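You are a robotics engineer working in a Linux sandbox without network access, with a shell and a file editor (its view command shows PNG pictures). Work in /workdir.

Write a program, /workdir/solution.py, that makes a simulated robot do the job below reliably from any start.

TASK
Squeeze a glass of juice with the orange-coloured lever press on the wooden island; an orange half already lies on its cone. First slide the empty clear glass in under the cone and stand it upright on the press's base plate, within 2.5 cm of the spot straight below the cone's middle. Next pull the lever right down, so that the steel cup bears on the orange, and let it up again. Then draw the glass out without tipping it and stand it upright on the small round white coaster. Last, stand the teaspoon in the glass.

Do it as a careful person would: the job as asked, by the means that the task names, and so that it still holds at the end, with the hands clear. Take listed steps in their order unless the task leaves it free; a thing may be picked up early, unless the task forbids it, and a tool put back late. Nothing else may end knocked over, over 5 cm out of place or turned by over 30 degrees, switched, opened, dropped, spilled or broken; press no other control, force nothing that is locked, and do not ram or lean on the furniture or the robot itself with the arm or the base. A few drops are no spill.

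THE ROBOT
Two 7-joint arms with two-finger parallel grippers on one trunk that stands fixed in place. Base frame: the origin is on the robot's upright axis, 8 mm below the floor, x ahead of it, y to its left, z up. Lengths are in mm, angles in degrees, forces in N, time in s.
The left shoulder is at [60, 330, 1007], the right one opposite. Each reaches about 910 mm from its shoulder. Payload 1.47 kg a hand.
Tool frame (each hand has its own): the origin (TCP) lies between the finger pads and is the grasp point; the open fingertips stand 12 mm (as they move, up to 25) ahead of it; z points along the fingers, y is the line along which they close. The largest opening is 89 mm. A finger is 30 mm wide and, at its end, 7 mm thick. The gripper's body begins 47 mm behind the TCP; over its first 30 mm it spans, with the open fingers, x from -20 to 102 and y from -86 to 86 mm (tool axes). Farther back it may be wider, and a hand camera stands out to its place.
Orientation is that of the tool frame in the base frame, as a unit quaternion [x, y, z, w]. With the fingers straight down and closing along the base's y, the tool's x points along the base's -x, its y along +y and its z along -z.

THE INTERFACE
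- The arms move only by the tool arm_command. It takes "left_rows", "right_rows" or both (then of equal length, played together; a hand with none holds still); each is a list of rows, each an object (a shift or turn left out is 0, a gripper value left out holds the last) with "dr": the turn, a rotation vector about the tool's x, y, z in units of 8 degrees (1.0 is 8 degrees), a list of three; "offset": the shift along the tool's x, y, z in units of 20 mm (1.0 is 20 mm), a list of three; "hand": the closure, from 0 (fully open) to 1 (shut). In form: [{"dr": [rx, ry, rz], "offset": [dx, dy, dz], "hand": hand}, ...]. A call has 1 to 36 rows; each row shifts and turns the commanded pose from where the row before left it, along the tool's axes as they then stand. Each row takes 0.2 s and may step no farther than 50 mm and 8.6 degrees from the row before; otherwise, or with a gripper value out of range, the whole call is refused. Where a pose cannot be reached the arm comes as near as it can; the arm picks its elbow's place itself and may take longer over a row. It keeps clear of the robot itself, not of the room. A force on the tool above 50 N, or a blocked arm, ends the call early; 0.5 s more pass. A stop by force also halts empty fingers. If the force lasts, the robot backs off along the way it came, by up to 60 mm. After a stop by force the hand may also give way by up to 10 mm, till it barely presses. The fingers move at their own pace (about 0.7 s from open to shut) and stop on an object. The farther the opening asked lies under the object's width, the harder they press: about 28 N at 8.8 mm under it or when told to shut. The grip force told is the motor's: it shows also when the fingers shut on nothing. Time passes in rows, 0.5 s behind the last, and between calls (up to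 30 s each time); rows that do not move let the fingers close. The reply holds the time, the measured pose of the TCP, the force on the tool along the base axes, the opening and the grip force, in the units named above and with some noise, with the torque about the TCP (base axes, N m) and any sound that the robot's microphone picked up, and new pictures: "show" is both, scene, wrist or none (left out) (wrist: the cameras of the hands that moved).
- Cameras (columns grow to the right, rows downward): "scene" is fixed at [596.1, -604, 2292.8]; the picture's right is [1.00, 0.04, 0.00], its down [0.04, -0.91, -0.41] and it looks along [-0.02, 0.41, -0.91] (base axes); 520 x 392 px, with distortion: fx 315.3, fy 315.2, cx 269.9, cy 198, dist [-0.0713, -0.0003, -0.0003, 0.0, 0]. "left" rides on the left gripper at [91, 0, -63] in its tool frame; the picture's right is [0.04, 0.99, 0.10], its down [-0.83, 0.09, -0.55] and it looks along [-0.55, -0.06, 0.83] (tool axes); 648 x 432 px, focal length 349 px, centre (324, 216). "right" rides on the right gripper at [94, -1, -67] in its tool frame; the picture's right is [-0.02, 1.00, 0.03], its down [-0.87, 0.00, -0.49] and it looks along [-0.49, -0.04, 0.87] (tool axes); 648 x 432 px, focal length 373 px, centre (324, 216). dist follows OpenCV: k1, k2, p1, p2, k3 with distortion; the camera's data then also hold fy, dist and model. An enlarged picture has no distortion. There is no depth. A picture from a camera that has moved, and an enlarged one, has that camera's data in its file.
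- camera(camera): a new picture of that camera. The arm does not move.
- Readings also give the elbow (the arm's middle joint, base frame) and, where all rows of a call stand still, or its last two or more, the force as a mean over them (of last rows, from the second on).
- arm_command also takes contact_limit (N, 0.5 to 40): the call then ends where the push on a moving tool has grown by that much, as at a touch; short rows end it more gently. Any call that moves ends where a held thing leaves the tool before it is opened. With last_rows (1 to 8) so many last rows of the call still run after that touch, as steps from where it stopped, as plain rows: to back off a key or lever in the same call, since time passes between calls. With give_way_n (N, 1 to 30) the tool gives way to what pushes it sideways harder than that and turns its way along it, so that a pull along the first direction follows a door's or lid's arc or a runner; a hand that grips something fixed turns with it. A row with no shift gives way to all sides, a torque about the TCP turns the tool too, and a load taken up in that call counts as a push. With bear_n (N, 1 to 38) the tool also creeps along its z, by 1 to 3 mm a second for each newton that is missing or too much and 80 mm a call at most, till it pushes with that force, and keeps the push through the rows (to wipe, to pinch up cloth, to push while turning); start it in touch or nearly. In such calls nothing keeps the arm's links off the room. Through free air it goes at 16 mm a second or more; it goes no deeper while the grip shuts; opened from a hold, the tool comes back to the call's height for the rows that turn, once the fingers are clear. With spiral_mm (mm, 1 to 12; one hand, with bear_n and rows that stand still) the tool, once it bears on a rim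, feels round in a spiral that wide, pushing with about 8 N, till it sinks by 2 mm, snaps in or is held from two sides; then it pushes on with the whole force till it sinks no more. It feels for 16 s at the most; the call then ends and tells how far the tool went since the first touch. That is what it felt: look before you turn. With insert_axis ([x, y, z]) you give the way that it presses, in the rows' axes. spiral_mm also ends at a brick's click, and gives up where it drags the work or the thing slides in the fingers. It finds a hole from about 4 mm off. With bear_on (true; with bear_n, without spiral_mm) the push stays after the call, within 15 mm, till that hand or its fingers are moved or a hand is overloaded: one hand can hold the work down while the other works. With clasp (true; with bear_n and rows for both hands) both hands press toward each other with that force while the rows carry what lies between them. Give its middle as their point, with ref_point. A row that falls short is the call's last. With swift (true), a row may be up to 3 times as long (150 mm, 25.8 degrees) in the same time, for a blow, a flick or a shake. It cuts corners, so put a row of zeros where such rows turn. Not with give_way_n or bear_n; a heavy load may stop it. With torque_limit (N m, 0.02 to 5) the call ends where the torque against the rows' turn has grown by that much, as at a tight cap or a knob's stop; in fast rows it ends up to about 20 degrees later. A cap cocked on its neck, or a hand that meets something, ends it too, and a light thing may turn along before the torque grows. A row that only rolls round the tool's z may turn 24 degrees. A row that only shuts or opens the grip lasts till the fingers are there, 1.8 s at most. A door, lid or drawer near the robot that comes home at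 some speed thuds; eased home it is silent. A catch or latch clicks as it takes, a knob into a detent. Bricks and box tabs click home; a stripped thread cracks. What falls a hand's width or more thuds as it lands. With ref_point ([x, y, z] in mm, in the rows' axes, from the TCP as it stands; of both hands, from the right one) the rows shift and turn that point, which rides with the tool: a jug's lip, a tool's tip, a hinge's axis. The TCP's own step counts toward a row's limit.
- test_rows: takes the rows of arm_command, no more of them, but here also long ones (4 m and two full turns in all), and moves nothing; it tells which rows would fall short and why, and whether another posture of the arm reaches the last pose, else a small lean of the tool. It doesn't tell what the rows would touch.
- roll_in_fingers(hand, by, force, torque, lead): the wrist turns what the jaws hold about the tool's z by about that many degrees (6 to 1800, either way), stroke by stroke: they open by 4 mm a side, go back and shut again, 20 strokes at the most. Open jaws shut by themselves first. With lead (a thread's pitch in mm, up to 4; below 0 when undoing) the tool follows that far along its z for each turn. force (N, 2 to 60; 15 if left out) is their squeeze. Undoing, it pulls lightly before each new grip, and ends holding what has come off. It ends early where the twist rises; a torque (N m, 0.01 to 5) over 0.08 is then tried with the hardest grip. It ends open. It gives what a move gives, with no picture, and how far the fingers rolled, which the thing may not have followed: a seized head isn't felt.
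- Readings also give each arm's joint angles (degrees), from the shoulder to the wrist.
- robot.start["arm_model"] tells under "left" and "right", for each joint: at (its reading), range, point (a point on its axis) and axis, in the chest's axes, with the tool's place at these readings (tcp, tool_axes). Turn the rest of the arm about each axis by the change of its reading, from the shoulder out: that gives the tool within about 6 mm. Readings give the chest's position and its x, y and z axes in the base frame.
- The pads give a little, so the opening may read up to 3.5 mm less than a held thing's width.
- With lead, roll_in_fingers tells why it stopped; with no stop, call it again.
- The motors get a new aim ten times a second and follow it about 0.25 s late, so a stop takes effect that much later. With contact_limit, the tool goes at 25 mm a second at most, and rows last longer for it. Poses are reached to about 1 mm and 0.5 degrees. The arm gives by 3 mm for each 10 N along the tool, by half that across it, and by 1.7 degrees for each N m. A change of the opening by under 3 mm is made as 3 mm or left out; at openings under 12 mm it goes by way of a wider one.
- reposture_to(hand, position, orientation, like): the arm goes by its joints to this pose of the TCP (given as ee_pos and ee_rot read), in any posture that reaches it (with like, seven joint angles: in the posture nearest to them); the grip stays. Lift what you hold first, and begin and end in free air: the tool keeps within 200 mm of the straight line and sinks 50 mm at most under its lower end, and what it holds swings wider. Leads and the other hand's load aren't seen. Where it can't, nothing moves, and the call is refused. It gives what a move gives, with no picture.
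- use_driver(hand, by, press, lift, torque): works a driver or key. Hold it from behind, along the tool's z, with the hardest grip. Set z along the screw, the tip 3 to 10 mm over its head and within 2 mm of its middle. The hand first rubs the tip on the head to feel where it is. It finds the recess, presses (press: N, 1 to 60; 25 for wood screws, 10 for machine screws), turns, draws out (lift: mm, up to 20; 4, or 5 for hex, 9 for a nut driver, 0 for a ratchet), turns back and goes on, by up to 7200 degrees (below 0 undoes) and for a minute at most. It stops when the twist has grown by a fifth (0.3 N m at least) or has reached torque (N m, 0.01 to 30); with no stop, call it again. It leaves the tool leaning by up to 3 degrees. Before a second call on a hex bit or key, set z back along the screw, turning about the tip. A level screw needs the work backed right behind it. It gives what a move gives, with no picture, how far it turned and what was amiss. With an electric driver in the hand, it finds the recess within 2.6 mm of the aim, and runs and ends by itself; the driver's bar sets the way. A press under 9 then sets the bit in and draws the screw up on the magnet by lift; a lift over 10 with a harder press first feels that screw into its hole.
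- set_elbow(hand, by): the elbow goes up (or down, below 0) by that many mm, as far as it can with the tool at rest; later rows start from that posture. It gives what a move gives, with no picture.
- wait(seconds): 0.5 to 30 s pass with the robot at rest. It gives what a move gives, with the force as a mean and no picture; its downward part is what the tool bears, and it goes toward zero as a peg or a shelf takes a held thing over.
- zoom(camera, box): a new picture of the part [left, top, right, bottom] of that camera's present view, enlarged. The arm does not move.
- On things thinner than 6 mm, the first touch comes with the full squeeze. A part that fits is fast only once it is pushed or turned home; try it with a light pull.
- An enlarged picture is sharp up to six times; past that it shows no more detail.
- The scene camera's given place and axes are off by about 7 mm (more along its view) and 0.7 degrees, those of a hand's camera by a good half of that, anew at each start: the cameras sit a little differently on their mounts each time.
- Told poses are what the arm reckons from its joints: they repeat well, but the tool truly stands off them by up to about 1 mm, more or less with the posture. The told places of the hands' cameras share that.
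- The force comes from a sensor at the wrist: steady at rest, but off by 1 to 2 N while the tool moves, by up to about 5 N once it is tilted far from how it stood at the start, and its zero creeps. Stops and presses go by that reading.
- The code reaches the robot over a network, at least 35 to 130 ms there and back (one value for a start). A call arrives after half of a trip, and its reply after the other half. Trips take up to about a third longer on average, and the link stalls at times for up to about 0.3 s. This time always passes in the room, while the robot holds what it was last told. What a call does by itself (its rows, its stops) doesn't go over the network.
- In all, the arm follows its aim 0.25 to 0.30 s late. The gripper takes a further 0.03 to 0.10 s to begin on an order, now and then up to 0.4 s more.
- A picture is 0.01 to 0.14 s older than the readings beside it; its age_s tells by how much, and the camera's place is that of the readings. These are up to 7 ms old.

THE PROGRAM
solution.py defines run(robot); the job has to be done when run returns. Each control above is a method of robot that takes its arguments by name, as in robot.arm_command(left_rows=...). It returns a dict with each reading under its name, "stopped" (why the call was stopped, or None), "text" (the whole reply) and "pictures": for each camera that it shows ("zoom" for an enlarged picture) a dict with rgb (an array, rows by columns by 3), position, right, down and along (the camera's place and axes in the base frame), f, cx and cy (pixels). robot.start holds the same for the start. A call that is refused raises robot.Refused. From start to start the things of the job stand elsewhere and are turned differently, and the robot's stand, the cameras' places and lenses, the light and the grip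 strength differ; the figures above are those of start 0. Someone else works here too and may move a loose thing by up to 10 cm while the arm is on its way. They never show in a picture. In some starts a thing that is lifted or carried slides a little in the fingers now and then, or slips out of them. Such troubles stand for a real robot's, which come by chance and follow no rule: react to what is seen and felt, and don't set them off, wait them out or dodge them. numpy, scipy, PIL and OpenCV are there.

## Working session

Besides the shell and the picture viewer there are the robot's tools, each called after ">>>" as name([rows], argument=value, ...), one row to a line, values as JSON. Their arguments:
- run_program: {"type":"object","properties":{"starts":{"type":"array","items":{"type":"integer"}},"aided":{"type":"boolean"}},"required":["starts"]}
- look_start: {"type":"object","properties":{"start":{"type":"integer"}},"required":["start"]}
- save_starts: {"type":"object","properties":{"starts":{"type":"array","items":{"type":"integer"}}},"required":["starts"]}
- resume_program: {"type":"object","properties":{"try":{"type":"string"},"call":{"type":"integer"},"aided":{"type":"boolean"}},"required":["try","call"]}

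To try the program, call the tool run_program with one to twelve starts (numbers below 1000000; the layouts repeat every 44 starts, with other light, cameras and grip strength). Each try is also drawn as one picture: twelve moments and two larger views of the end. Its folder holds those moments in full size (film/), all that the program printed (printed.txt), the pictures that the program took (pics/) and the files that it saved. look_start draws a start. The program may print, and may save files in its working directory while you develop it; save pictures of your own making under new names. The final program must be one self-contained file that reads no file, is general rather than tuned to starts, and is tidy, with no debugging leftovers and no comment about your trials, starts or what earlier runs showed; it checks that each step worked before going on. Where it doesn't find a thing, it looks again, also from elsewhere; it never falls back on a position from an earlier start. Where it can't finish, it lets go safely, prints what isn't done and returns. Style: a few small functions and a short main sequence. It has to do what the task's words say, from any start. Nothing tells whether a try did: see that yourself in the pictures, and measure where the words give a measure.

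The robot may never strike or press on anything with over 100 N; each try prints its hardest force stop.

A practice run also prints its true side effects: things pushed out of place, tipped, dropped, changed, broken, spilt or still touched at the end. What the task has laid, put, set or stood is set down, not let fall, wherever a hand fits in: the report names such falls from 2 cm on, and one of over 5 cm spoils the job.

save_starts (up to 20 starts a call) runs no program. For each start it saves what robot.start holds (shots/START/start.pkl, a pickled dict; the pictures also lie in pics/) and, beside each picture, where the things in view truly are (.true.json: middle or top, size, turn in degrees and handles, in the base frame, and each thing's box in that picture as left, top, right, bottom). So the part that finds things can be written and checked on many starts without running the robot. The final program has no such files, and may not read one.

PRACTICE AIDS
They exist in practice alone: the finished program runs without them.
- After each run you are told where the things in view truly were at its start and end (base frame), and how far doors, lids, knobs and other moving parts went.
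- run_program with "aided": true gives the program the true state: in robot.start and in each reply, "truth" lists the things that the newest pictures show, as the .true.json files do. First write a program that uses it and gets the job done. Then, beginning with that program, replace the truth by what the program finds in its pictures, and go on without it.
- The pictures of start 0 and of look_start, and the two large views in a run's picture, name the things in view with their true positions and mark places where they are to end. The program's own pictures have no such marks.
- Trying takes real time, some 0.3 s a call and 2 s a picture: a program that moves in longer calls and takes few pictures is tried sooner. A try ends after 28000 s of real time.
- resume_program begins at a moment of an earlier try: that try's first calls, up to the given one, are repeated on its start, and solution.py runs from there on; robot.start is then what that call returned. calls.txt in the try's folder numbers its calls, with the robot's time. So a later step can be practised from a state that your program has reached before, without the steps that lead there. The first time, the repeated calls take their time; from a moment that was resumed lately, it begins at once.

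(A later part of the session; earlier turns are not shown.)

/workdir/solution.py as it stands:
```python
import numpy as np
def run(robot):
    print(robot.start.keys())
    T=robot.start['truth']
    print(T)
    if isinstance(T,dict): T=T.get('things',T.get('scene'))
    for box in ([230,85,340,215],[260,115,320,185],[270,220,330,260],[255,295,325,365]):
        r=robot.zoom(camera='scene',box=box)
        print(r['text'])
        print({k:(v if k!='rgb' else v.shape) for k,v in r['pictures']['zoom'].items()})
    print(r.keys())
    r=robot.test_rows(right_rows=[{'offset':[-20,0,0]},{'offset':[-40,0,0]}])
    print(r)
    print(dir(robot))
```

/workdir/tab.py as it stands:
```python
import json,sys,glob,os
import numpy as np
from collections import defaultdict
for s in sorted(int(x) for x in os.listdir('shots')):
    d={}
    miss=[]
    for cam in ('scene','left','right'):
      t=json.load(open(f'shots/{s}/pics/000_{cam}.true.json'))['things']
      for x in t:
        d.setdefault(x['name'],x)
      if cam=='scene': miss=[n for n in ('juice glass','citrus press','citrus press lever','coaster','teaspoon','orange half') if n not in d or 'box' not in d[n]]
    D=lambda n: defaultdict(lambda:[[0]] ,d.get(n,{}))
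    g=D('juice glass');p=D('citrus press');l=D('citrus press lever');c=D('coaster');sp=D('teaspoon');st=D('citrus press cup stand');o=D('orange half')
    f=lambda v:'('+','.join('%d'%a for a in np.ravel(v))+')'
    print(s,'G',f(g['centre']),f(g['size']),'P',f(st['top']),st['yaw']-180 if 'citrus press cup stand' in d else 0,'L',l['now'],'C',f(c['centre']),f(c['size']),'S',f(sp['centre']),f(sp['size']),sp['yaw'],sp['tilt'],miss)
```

View /tmp/m12.png

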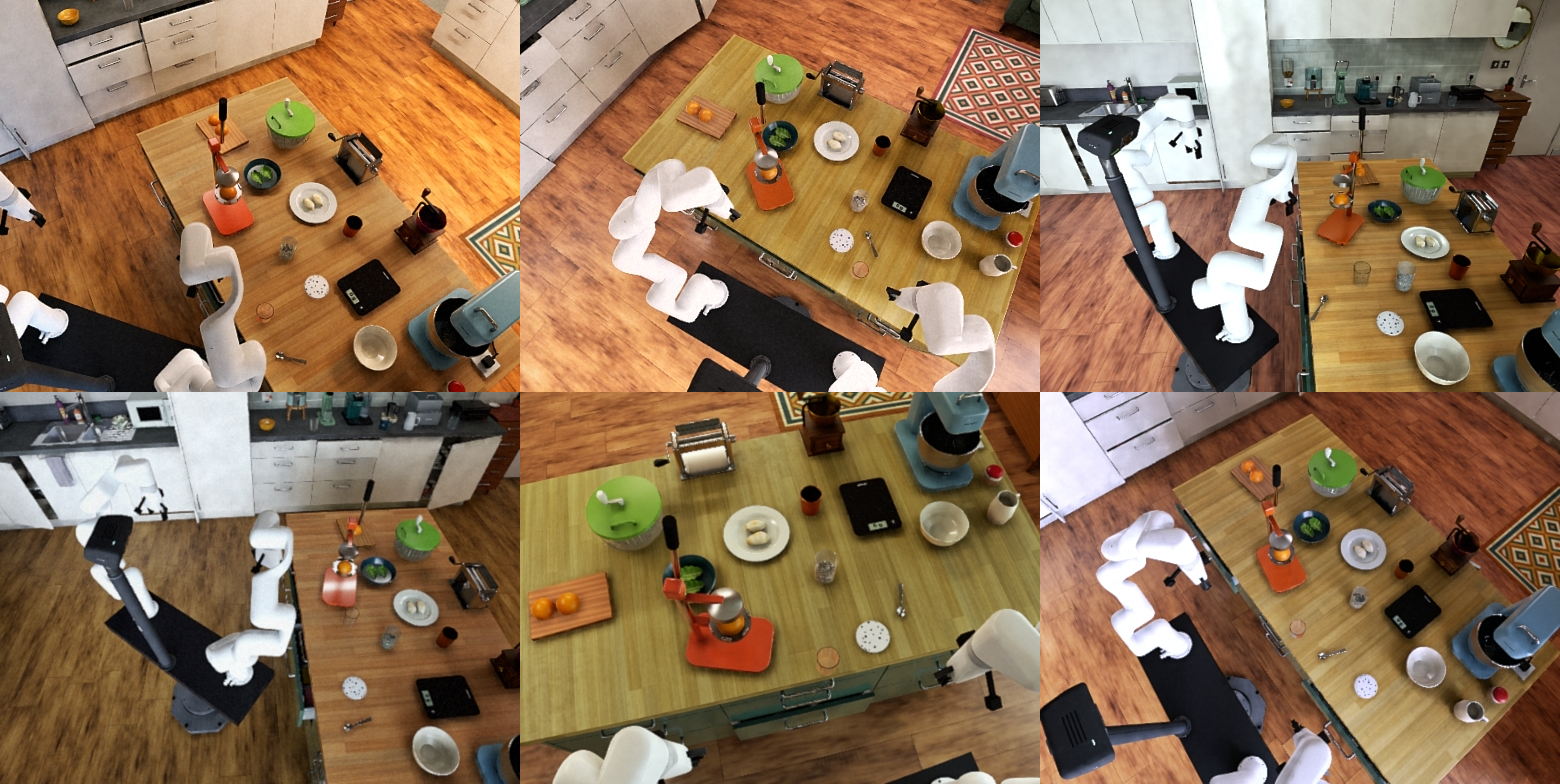

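```bash
cd /workdir && ls -R runs | head -50 && python3 -c "
from PIL import Image
import glob
fs=sorted(glob.glob('runs/003_start0/pics/*zoom*.png'))
print(fs)
W=Image.new('RGB',(520*2,520*2))
for i,f in enumerate(fs[:4]):
    im=Image.open(f);print(im.size)
    W.paste(im,(520*(i%2),520*(i//2)))
W.save('/tmp/a.png')
"; cut -c1-400 runs/003_start0/printed.txt; cat runs/003_start0/calls.txt
```

```text
runs:
003_start0

runs/003_start0:
calls.txt
film
film.png
pics
printed.txt
solution.py

runs/003_start0/film:
00_0s.png
01_0s.png
02_0s.png
03_0s.png
04_0s.png
05_0s.png
06_0s.png
07_0s.png
08_0s.png
09_0s.png
10_0s.png
11_0s.png

runs/003_start0/pics:
000_left.json
000_left.png
000_right.json
000_right.png
000_scene.json
000_scene.png
001_zoom.json
001_zoom.png
002_zoom.json
002_zoom.png
003_zoom.json
003_zoom.png
004_zoom.json
004_zoom.png
['runs/003_start0/pics/001_zoom.png', 'runs/003_start0/pics/002_zoom.png', 'runs/003_start0/pics/003_zoom.png', 'runs/003_start0/pics/004_zoom.png']
(520, 392)
(520, 392)
(520, 392)
(520, 392)
dict_keys(['stopped', 'text', 'time_s', 'left_ee_pos', 'left_ee_rot', 'left_force', 'left_moment', 'left_width', 'left_finger_force', 'left_joint angles', 'left_elbow', 'right_ee_pos', 'right_ee_rot', 'right_force', 'right_moment', 'right_width', 'right_finger_force', 'right_joint angles', 'right_elbow', 'chest position', 'chest axes', 'truth', 'pictures', 'arm_model'])
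[{'name': 'juice glass', 'centre': [665.0, -199.0, 950.0], 'size': [64.0, 62.0, 85.0], 'yaw': 23.0, 'tilt': 0, 'foot_top_z': [908.0, 992.0]}, {'name': 'citrus press cup stand', 'top': [618.0, 92.0, 926.0], 'size': [100.0, 100.0], 'yaw': 143.0}, {'name': 'citrus press lever', 'centre': [696.0, 143.0, 1421.0], 'handles': [[692.0, 138.0, 1463.0]], 'moves': 'turns', 'axis': [0.8, -0.6, 0.0], 'pivot': 
2.98 times; it has an f, cx and cy of its own
{'position': array([ 596.1, -604. , 2292.8]), 'right': array([0.9992, 0.0397, 0.    ]), 'down': array([ 0.0362, -0.9113, -0.4102]), 'along': array([-0.0163,  0.4099, -0.912 ]), 'f': 938.5, 'cx': 214.2, 'cy': 340.7, 'age_s': 0.109, 'rgb': (392, 520, 3)}
5.54 times; it has an f, cx and cy of its own
{'position': array([ 596.1, -604. , 2292.8]), 'right': array([0.9992, 0.0397, 0.    ]), 'down': array([ 0.0362, -0.9113, -0.4102]), 'along': array([-0.0163,  0.4099, -0.912 ]), 'f': 1748.0, 'cx': 147.6, 'cy': 463.4, 'age_s': 0.093, 'rgb': (392, 520, 3)}
8.61 times; it has an f, cx and cy of its own
{'position': array([ 596.1, -604. , 2292.8]), 'right': array([0.9992, 0.0397, 0.    ]), 'down': array([ 0.0362, -0.9113, -0.4102]), 'along': array([-0.0163,  0.4099, -0.912 ]), 'f': 2715.8, 'cx': -0.9, 'cy': -167.6, 'age_s': 0.086, 'rgb': (392, 520, 3)}
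5.34 times; it has an f, cx and cy of its own
{'position': array([ 596.1, -604. , 2292.8]), 'right': array([0.9992, 0.0397, 0.    ]), 'down': array([ 0.0362, -0.9113, -0.4102]), 'along': array([-0.0163,  0.4099, -0.912 ]), 'f': 1683.6, 'cx': 149.8, 'cy': -522.3, 'age_s': 0.093, 'rgb': (392, 520, 3)}
dict_keys(['stopped', 'text', '5.34 times; it has an f, cx and cy of its own', 'truth', 'pictures'])
{'stopped': None, 'text': 'right hand would fall short: row 1, 2 (row 1: the arm is stretched; short by 144.0 mm and 0.0 degrees; no clear posture reaches the last pose from here)', 'right hand would fall short': 'row 1, 2 (row 1: the arm is stretched; short by 144.0 mm and 0.0 degrees; no clear posture reaches the last pose from here)', 'truth': [{'name': 'juice glass', 'centre': [665.0, -199.0, 
['Refused', '__class__', '__copy__', '__deepcopy__', '__delattr__', '__dict__', '__dir__', '__doc__', '__eq__', '__firstlineno__', '__format__', '__ge__', '__getattr__', '__getattribute__', '__getstate__', '__gt__', '__hash__', '__init__', '__init_subclass__', '__le__', '__lt__', '__module__', '__ne__', '__new__', '__reduce__', '__reduce_ex__', '__repr__', '__setattr__', '__sizeof__', '__static_at
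1 0.1 s zoom
2 0.1 s zoom
3 0.2 s zoom
4 0.2 s zoom
5 0.3 s test_rows
```

View /tmp/a.png

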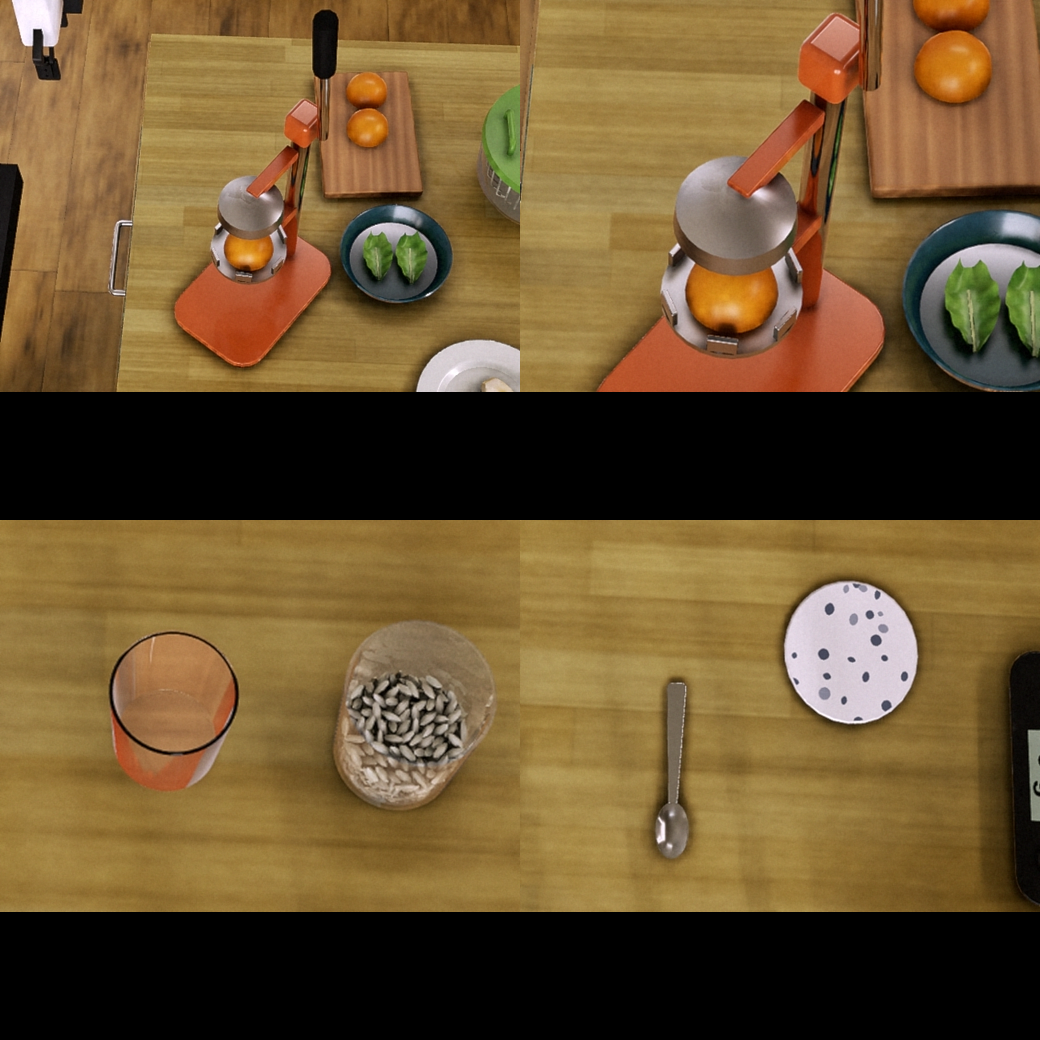

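```bash
mkdir -p /workdir/dev && cd /workdir
cat > dev/base.py <<'E'
import numpy as np, cv2, pickle
from scipy.spatial.transform import Rotation as Rot
UP=np.array([0,0,1.])
def unit(v):
    v=np.asarray(v,float); return v/np.linalg.norm(v)
def frame(z,xhint):
    z=unit(z); y=unit(np.cross(z,xhint)); return np.column_stack([np.cross(y,z),y,z])
class Bot:
    def __init__(s,robot):
        s.r=robot; s.st=dict(robot.start)
    def call(s,name,**k):
        r=getattr(s.r,name)(**k); s.st.update(r); return r
    def pose(s,h):
        return np.array(s.st[h+'_ee_pos']),Rot.from_quat(s.st[h+'_ee_rot']).as_matrix()
    def rows(s,p,R,p1,R1,step=40,turn=8):
        rv=Rot.from_matrix(R.T@R1).as_rotvec()
        n=max(1,int(np.ceil(max(np.linalg.norm(p1-p)/step,np.degrees(np.linalg.norm(rv))/turn))))
        out=[]
        for i in range(n):
            Ri=R@Rot.from_rotvec(rv*i/n).as_matrix()
            out.append({'offset':(Ri.T@(p1-p)/n/20).tolist(),'dr':(np.degrees(rv)/n/8).tolist()})
        return out
    def move(s,h,p1,R1=None,step=40,turn=8,hand=None,**k):
        p,R=s.pose(h)
        rows=s.rows(p,R,np.array(p1,float),R if R1 is None else R1,step,turn)
        if hand is not None:
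            for r in rows: r['hand']=hand
        for i in range(0,len(rows),36):
            r=s.call('arm_command',**{h+'_rows':rows[i:i+36]},**k)
            if r['stopped']: print('STOP',r['stopped']); break
        return r
    def rep(s,h,p,R,like=None):
        k={} if like is None else {'like':[float(x) for x in like]}
        return s.call('reposture_to',hand=h,position=[float(x) for x in p],orientation=Rot.from_matrix(R).as_quat().tolist(),**k)
    def log(s,h,tag=''):
        print(tag,'t',s.st['time_s'],s.st[h+'_ee_pos'],'q',s.st[h+'_joint angles'],'el',s.st[h+'_elbow'],'F',s.st[h+'_force'],'M',s.st[h+'_moment'],'w',s.st[h+'_width'],s.st[h+'_finger_force'])
E
cat > dev/e1.py <<'E'
def run(robot):
    b=Bot(robot)
    # left hand viewed from right camera
    b.move('left',[400,120,1500-100]) if False else None
    b.move('left',[330,200,1250]); b.log('left')
    R=frame([0,np.cos(np.radians(30)),np.sin(np.radians(30))],UP)
    try:
        r=b.rep('right',[330,-250,1300],R); print(r['text'])
    except robot.Refused as e: print(e)
    b.call('camera',camera='right')
    b.call('zoom',camera='right',box=[140,70,508,362])
    p,RL=b.pose('left')
    r=b.move('left',p,RL@Rot.from_euler('z',-90,degrees=True).as_matrix()); b.log('left'); print(r['text'])
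    b.call('zoom',camera='right',box=[140,70,508,362])
    r=b.call('arm_command',left_rows=[{'hand':0.3}]); b.log('left')
    b.call('zoom',camera='right',box=[140,70,508,362])
    r=b.call('arm_command',left_rows=[{'hand':1}]); b.log('left')
    b.call('zoom',camera='right',box=[140,70,508,362])
    b.move('left',p,RL)
    b.call('zoom',camera='right',box=[140,70,508,362])
    b.move('right',[330,-350,1300])
    # press from its side
    a=np.array([0.8,-0.6,0])
    R=frame(a*np.cos(np.radians(10))+UP*np.sin(np.radians(10)),UP)
    b.call('arm_command',left_rows=[{'hand':0}])
    try:
        r=b.rep('left',np.array([640,120,1050])-a*280,R); b.log('left')
    except robot.Refused as e: print(e)
    b.move('left',np.array([640,120,990])-a*280,frame(a,UP)); b.log('left')
    b.call('camera',camera='left')
    b.move('left',np.array([640,120,1250])-a*330,frame(a+UP*.55,UP)); b.log('left')
    b.call('camera',camera='left')
    b.call('camera',camera='scene')
E
cat dev/base.py dev/e1.py > solution.py
```

```text
(no output)
```

>>> run_program(starts=[0], aided=true)

```text
start 0: the program ran to its end; ended at 20 s after 20 calls; force stops 0; side effects: none; picture: runs/004_start0/film.png
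truly, at the start (base frame, mm): juice glass middle [665.0, -199.0, 950.0], turned 23.0 degrees; citrus press cup stand top [618.0, 92.0, 926.0], turned 143.0 degrees; citrus press lever middle [696.0, 143.0, 1421.0], turned to -0.0 degrees (shut 0.0, open 85.0); coaster middle [728.0, -521.0, 910.0], turned -15.0 degrees; teaspoon middle [597.0, -607.0, 911.0], turned -90.0 degrees; juice glass top [665.0, -199.0, 916.0], turned 23.0 degrees; citrus press cup middle [622.0, 97.0, 1200.0], slid to 0.0 (shut 0.0, open 78.0); orange half middle [618.0, 92.0, 1098.0], turned 73.0 degrees; citrus press middle [630.0, 109.0, 1095.0], turned -37.0 degrees
truly, at the end (base frame, mm): juice glass middle [665.0, -199.0, 950.0], turned 23.0 degrees; citrus press cup stand top [618.0, 92.0, 926.0], turned 143.0 degrees; citrus press lever middle [696.0, 143.0, 1421.0], turned to -0.0 degrees (shut 0.0, open 85.0); coaster middle [728.0, -521.0, 910.0], turned -15.0 degrees; teaspoon middle [597.0, -607.0, 911.0], turned -90.0 degrees; juice glass top [665.0, -199.0, 916.0], turned 23.0 degrees; citrus press cup middle [622.0, 97.0, 1200.0], slid to 0.0 (shut 0.0, open 78.0); orange half middle [618.0, 92.0, 1098.0], turned 73.0 degrees; citrus press middle [630.0, 109.0, 1095.0], turned -37.0 degrees
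truly, parts that move: citrus press lever turns from 0 (shut) to 85 (open) degrees: -0 at the start, -0 to -0 on the way, -0 at the end; citrus press cup slides from 0 (shut) to 78 (open) mm: 0 at the start, 0 to 0 on the way, 0 at the end; cutlery drawer slides from 0 (shut) to 360 (open) mm: 0 at the start, 0 to 0 on the way, 0 at the end
 t 1.4 [330.6, 200.0, 1249.8] q [97.8, -35.9, -36.5, 89.2, -23.5, 118.9, -124.8] el [109.9, 462.2, 1269.0] F [0.2, 0.4, 0.0] M [-0.04, 0.02, 0.0] w 88.8 0.1
it found no way there; nothing moved
 t 4.6 [329.8, 200.2, 1249.4] q [69.5, -27.3, -25.6, 90.7, -12.6, 113.8, -48.8] el [49.1, 424.0, 1289.2] F [0.0, 0.0, -0.1] M [0.01, 0.0, 0.0] w 88.8 0.2
time_s: 4.6
left_ee_pos: [329.8, 200.2, 1249.4]
left_ee_rot: [-0.706, 0.708, 0.001, 0.001]
left_force: [0.0, 0.0, -0.1]
left_moment: [0.01, 0.0, 0.0]
left_width: 88.8
left_finger_force: 0.2
left_joint angles: [69.5, -27.3, -25.6, 90.7, -12.6, 113.8, -48.8]
left_elbow: [49.1, 424.0, 1289.2]
right_ee_pos: [326.9, -330.2, 1229.2]
right_ee_rot: [0.0, 1.0, 0.0, 0.0]
right_force: [0.1, 0.3, 0.2]
right_moment: [-0.03, 0.02, 0.0]
right_width: 88.8
right_finger_force: 0.0
right_joint angles: [65.1, -41.8, -29.8, 98.9, -21.9, 117.2, -148.4]
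right_elbow: [16.3, -488.0, 1256.0]
left joints allow a turn about the tool's z of: [180.0, -250.0]
chest position: [-0.1, -0.1, 1007.0]
chest axes: [[1.0, 0.0, 0.0], [0.0, 1.0, 0.0], [0.0, 0.0, 1.0]]
 t 5.7 [329.8, 200.3, 1249.4] q [69.5, -27.3, -25.6, 90.7, -12.6, 113.8, -48.8] el [49.1, 424.0, 1289.2] F [-0.1, -0.2, 0.0] M [0.03, -0.01, 0.0] w 62.0 0.1
 t 6.9 [329.8, 200.3, 1249.4] q [69.5, -27.3, -25.6, 90.7, -12.6, 113.8, -48.8] el [49.1, 424.0, 1289.2] F [0.0, -0.2, 0.0] M [0.02, 0.01, 0.0] w 0.0 21.8
 t 15.8 [416.2, 288.2, 1049.9] q [17.3, -52.6, -46.2, 174.1, 103.7, 49.3, -152.4] el [-129.8, 429.1, 1214.0] F [0.3, 0.1, 0.6] M [0.05, 0.09, -0.02] w 88.8 0.0
 t 17.1 [415.7, 287.9, 989.5] q [23.7, -50.2, -52.0, 174.1, 101.4, 39.9, -156.1] el [-109.8, 450.1, 1218.8] F [0.2, 0.2, 0.5] M [0.02, 0.08, -0.02] w 88.8 0.0
 t 19.7 [375.8, 317.5, 1251.0] q [30.4, -85.3, -35.4, 164.1, 111.1, 24.9, -141.7] el [-173.9, 502.0, 1073.9] F [0.0, 0.1, 0.7] M [0.05, 0.1, 0.02] w 88.8 0.0
```

```bash
cd /workdir && cat > mont.py <<'E'
import sys
from PIL import Image
# mont.py out cols scale files...
out,cols,sc=sys.argv[1],int(sys.argv[2]),float(sys.argv[3])
ims=[Image.open(f).convert('RGB') for f in sys.argv[4:]]
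ims=[i.resize((int(i.width*sc),int(i.height*sc)),Image.LANCZOS) for i in ims]
w=max(i.width for i in ims);h=max(i.height for i in ims)
W=Image.new('RGB',(w*cols,h*((len(ims)+cols-1)//cols)))
for k,i in enumerate(ims): W.paste(i,(w*(k%cols),h*(k//cols)))
W.save(out)
E
ls runs/004_start0/pics/*.png runs/004_start0/film; python3 mont.py /tmp/a.png 2 1 runs/004_start0/pics/017_left.png runs/004_start0/pics/019_left.png runs/004_start0/pics/020_scene.png runs/004_start0/film/09*; python3 -c "
from PIL import Image
print(Image.open('/workdir/runs/004_start0/film.png').size)"
```

```text
runs/004_start0/pics/000_left.png
runs/004_start0/pics/000_right.png
runs/004_start0/pics/000_scene.png
runs/004_start0/pics/003_right.png
runs/004_start0/pics/004_zoom.png
runs/004_start0/pics/006_zoom.png
runs/004_start0/pics/009_zoom.png
runs/004_start0/pics/011_zoom.png
runs/004_start0/pics/013_zoom.png
runs/004_start0/pics/020_left.png
runs/004_start0/pics/022_left.png
runs/004_start0/pics/023_scene.png

runs/004_start0/film:
00_0s.png
01_0s.png
02_6s.png
03_6s.png
04_11s.png
05_11s.png
06_17s.png
07_17s.png
08_20s.png
09_20s.png
10_20s.png
11_20s.png
(1280, 1000)Traceback (most recent call last):
  File "/workdir/mont.py", line 5, in <module>
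    ims=[Image.open(f).convert('RGB') for f in sys.argv[4:]]
         ~~~~~~~~~~^^^
    fp = builtins.open(filename, "rb")
FileNotFoundError: [Errno 2] No such file or directory: 'runs/004_start0/pics/017_left.png'
```

View /tmp/a.png

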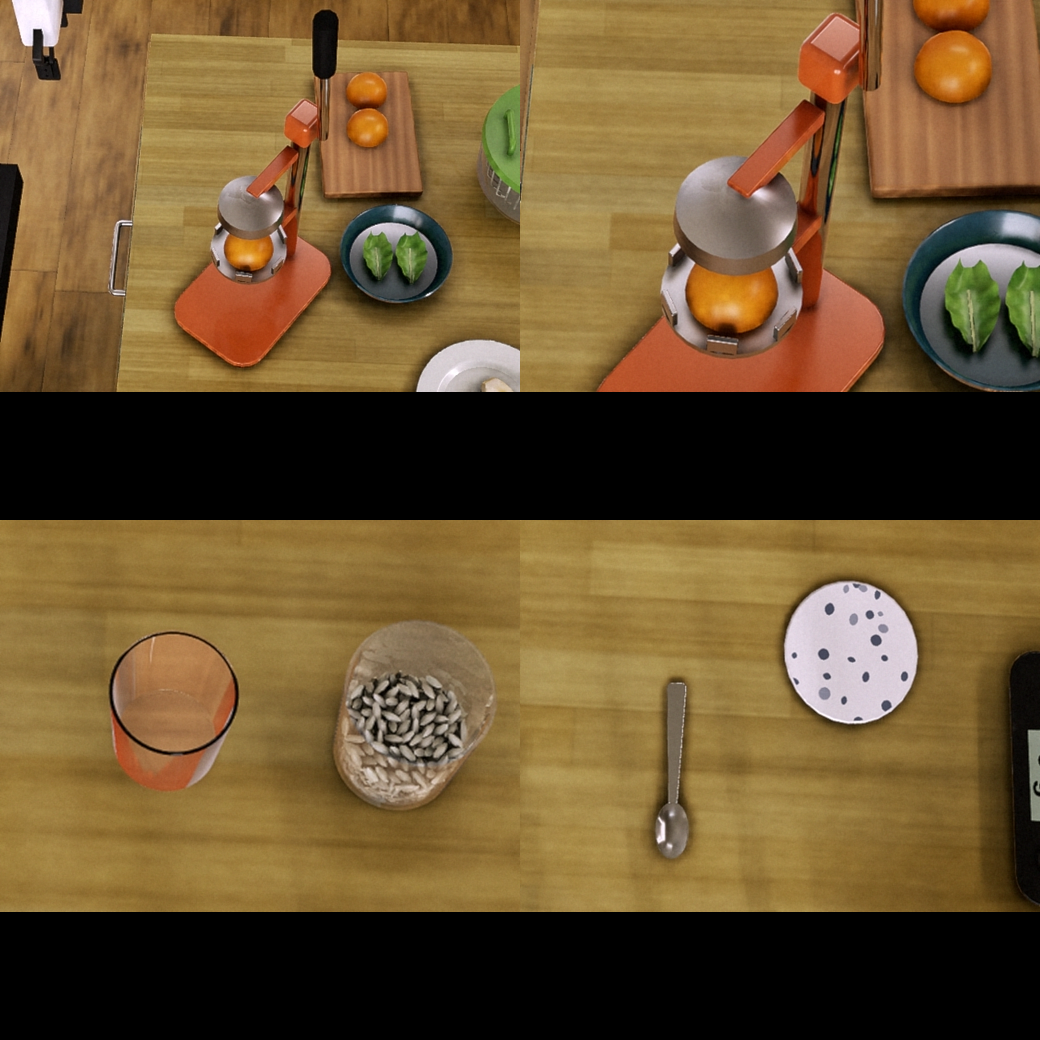

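```bash
cd /workdir && python3 mont.py /tmp/a.png 2 1 runs/004_start0/pics/020_left.png runs/004_start0/pics/022_left.png runs/004_start0/pics/023_scene.png runs/004_start0/film/07*; cat runs/004_start0/pics/020_left.json; cat runs/004_start0/calls.txt
```

```text
{"position": [364.2, 326.4, 1080.6], "right": [-0.5111, -0.8584, 0.043], "down": [-0.4947, 0.2529, -0.8315], "along": [0.703, -0.4462, -0.5539], "f": 348.6, "cx": 324.0, "cy": 216.0, "age_s": 0.106}1 1.4 s arm_command
2 1.5 s camera
3 1.6 s zoom
4 4.6 s arm_command
5 4.6 s zoom
6 5.7 s arm_command
7 5.7 s zoom
8 6.9 s arm_command
9 7.0 s zoom
10 10.0 s arm_command
11 10.1 s zoom
12 11.1 s arm_command
13 12.5 s arm_command
14 15.8 s reposture_to
15 17.1 s arm_command
16 17.1 s camera
17 19.7 s arm_command
18 19.7 s camera
19 19.8 s camera
```

View /tmp/a.png

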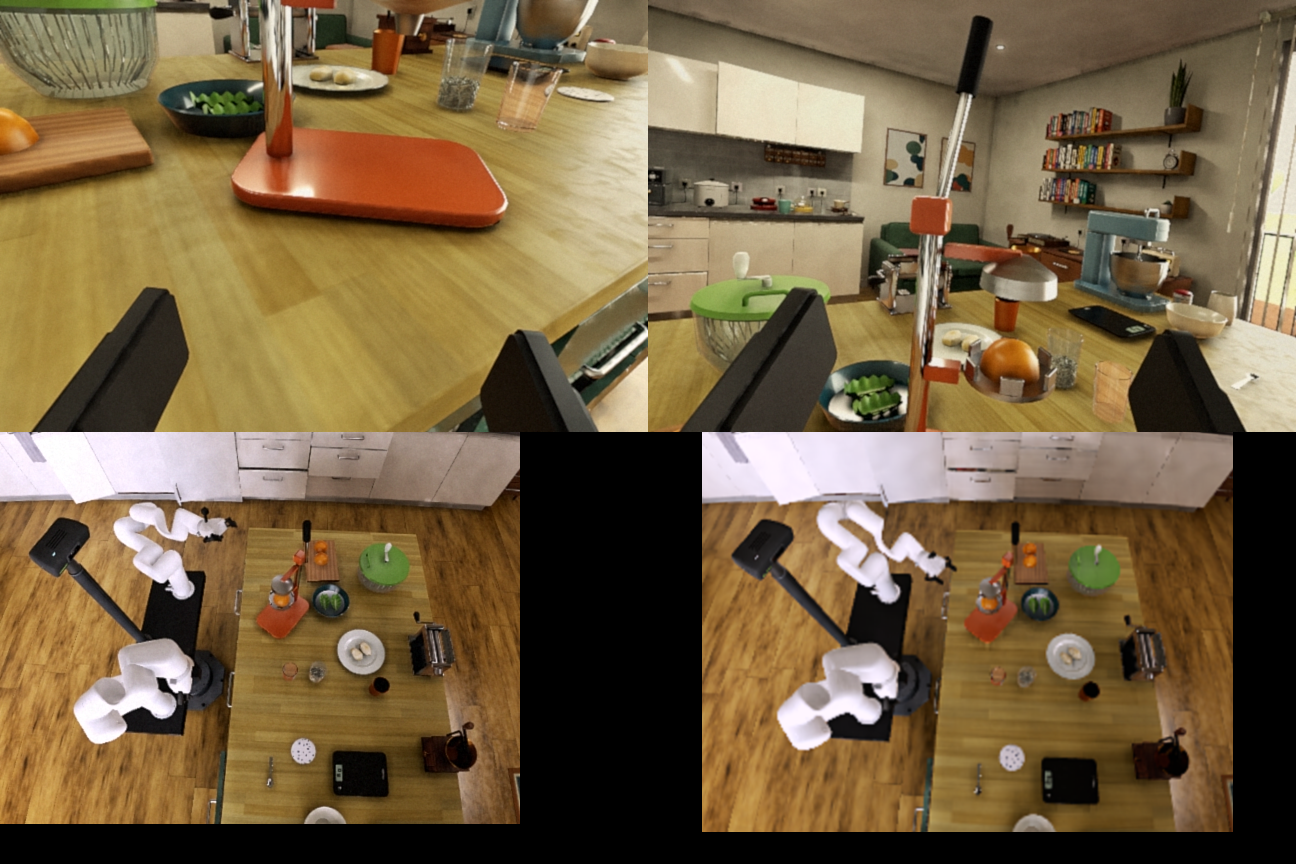

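```bash
cd /workdir && cat > dev/kin0.py <<'E'
import pickle,numpy as np
from scipy.spatial.transform import Rotation as Rot
np.set_printoptions(precision=3,suppress=True,linewidth=150)
for st in (0,5,14):
  s=pickle.load(open(f'shots/{st}/start.pkl','rb'))
  print(s['chest position'],s['chest axes'],s['left_joint angles'],s['right_joint angles'],s['left_ee_pos'],s['right_ee_pos'])
  for h in ('left','right'):
    m=s['arm_model'][h]
    R=np.eye(3);t=np.zeros(3);P=[];A=[]
    for i in range(7):
        p=np.array(m['point'][i]);a=np.array(m['axis'][i]);a/=np.linalg.norm(a)
        P.append(R@p+t);A.append(R@a)
        Ri=Rot.from_rotvec(a*np.radians(0-m['at'][i])).as_matrix()
        t=R@(p-Ri@p)+t;R=R@Ri
    if st==0: print(h);print(np.c_[P,A]);print(R@m['tcp']+t);print(R@np.array(m['tool_axes']).T)
for st in range(32):
  s=pickle.load(open(f'shots/{st}/start.pkl','rb'))
  o=[]
  for h in ('left','right'):
    R=Rot.from_quat(s[h+'_ee_rot']).as_matrix();p=s['pictures'][h]
    o+=[R.T@(p['position']-s[h+'_ee_pos']),R.T@p['along']]
  if st<12: print(st,*[np.round(x,2) for x in o],s['left_ee_pos'],list(s['pictures']['left'].keys())[4:])
E
python3 dev/kin0.py
```

```text
[-0.1, -0.1, 1007.0] [[1.0, 0.0, 0.0], [0.0, 1.0, 0.0], [0.0, 0.0, 1.0]] [89.6, -52.4, -32.6, 96.6, -32.0, 126.3, -132.0] [65.1, -41.9, -29.8, 98.9, -21.9, 117.2, -148.4] [327.2, 329.8, 1230.0] [326.9, -330.3, 1229.2]
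left
[[ 60.    330.      0.      0.      0.     -1.   ]
 [ 60.    330.      0.     -0.      1.      0.   ]
 [ 60.044 329.962 292.988   0.      0.     -1.   ]
 [112.536 330.003 292.968  -0.      1.      0.   ]
 [ 34.96  329.963 635.395   0.      0.     -1.   ]
 [ 34.96  329.963 635.395  -0.      1.      0.   ]
 [-41.076 329.976 732.362   0.      0.     -1.   ]]
[-41.066 330.011 882.163]
[[-1.  0. -0.]
 [-0. -1. -0.]
 [-0. -0.  1.]]
right
[[  60.    -330.       0.       0.       0.       1.   ]
 [  60.    -330.       0.      -0.       1.       0.   ]
 [  59.938 -330.06   292.983   -0.       0.       1.   ]
 [ 112.404 -330.008  293.005    0.       1.       0.   ]
 [  34.896 -329.998  635.536   -0.      -0.       1.   ]
 [  34.896 -329.998  635.536   -0.       1.       0.   ]
 [ -41.146 -329.998  732.472   -0.      -0.       1.   ]]
[ -41.161 -329.928  882.272]
[[-1.  0. -0.]
 [-0. -1. -0.]
 [-0. -0.  1.]]
[-0.0, -0.1, 1007.1] [[1.0, 0.0, 0.0], [0.0, 1.0, 0.0], [0.0, 0.0, 1.0]] [89.6, -52.4, -32.6, 96.7, -32.0, 126.2, -132.0] [65.1, -41.8, -29.8, 98.8, -21.9, 117.2, -148.4] [327.0, 330.1, 1229.5] [327.2, -329.9, 1229.5]
[0.1, 0.0, 1007.0] [[1.0, 0.0, 0.0], [0.0, 1.0, 0.0], [0.0, 0.0, 1.0]] [89.6, -52.4, -32.6, 96.8, -31.9, 126.2, -132.0] [65.1, -41.9, -29.8, 98.8, -21.9, 117.2, -148.4] [327.2, 329.2, 1229.5] [327.1, -329.8, 1229.6]
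0 [ 90.8   -0.13 -64.8 ] [-0.55 -0.06  0.83] [ 93.4  -0.6 -67. ] [-0.49 -0.04  0.87] [327.2, 329.8, 1230.0] ['f', 'cx', 'cy', 'age_s', 'rgb']
1 [ 87.49  -1.45 -62.9 ] [-0.56  0.02  0.83] [ 90.09   5.08 -66.2 ] [-0.57  0.02  0.82] [326.5, 329.5, 1229.5] ['f', 'cx', 'cy', 'age_s', 'rgb']
2 [ 92.19  -3.75 -69.61] [-0.48 -0.01  0.88] [ 87.95   1.52 -60.75] [-0.47 -0.04  0.88] [326.9, 329.6, 1229.4] ['f', 'cx', 'cy', 'age_s', 'rgb']
3 [ 90.9   -1.01 -63.2 ] [-0.49  0.01  0.87] [ 86.7  -4.4 -60.9] [-0.54  0.06  0.84] [326.8, 329.3, 1229.2] ['f', 'cx', 'cy', 'age_s', 'rgb']
4 [ 90.36   3.95 -65.49] [-0.5  -0.01  0.87] [ 87.83  -1.24 -65.63] [-0.5   0.    0.87] [327.1, 330.1, 1230.1] ['f', 'cx', 'cy', 'age_s', 'rgb']
5 [ 90.5   1.1 -67.5] [-0.52  0.03  0.86] [ 86.3   6.  -61.9] [-0.48  0.03  0.88] [327.0, 330.1, 1229.5] ['f', 'cx', 'cy', 'age_s', 'rgb']
6 [ 91.39   3.48 -64.9 ] [-0.48 -0.06  0.87] [ 87.3  -4.5 -66.7] [-0.49  0.03  0.87] [326.9, 330.2, 1229.7] ['f', 'cx', 'cy', 'age_s', 'rgb']
7 [ 93.2    1.19 -65.  ] [-0.49  0.06  0.87] [ 83.93  -3.06 -62.53] [-0.47 -0.02  0.88] [327.3, 331.0, 1229.4] ['f', 'cx', 'cy', 'age_s', 'rgb']
8 [ 88.1  -4.5 -68.6] [-0.5   0.07  0.87] [ 85.3  -6.3 -63.4] [-0.5   0.01  0.87] [327.0, 330.3, 1229.3] ['f', 'cx', 'cy', 'age_s', 'rgb']
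9 [ 92.6  -6.6 -67.7] [-0.51  0.    0.86] [ 85.9    0.23 -65.  ] [-0.52  0.04  0.85] [326.9, 329.9, 1229.3] ['f', 'cx', 'cy', 'age_s', 'rgb']
10 [ 83.8  -1.  -65.2] [-0.55 -0.07  0.84] [ 86.    0.7 -66.3] [-0.57  0.03  0.82] [326.8, 329.9, 1229.5] ['f', 'cx', 'cy', 'age_s', 'rgb']
11 [ 86.8   4.6 -68.8] [-0.51  0.01  0.86] [ 93.43   4.6  -65.81] [-0.57 -0.03  0.82] [326.9, 329.9, 1229.8] ['f', 'cx', 'cy', 'age_s', 'rgb']
```

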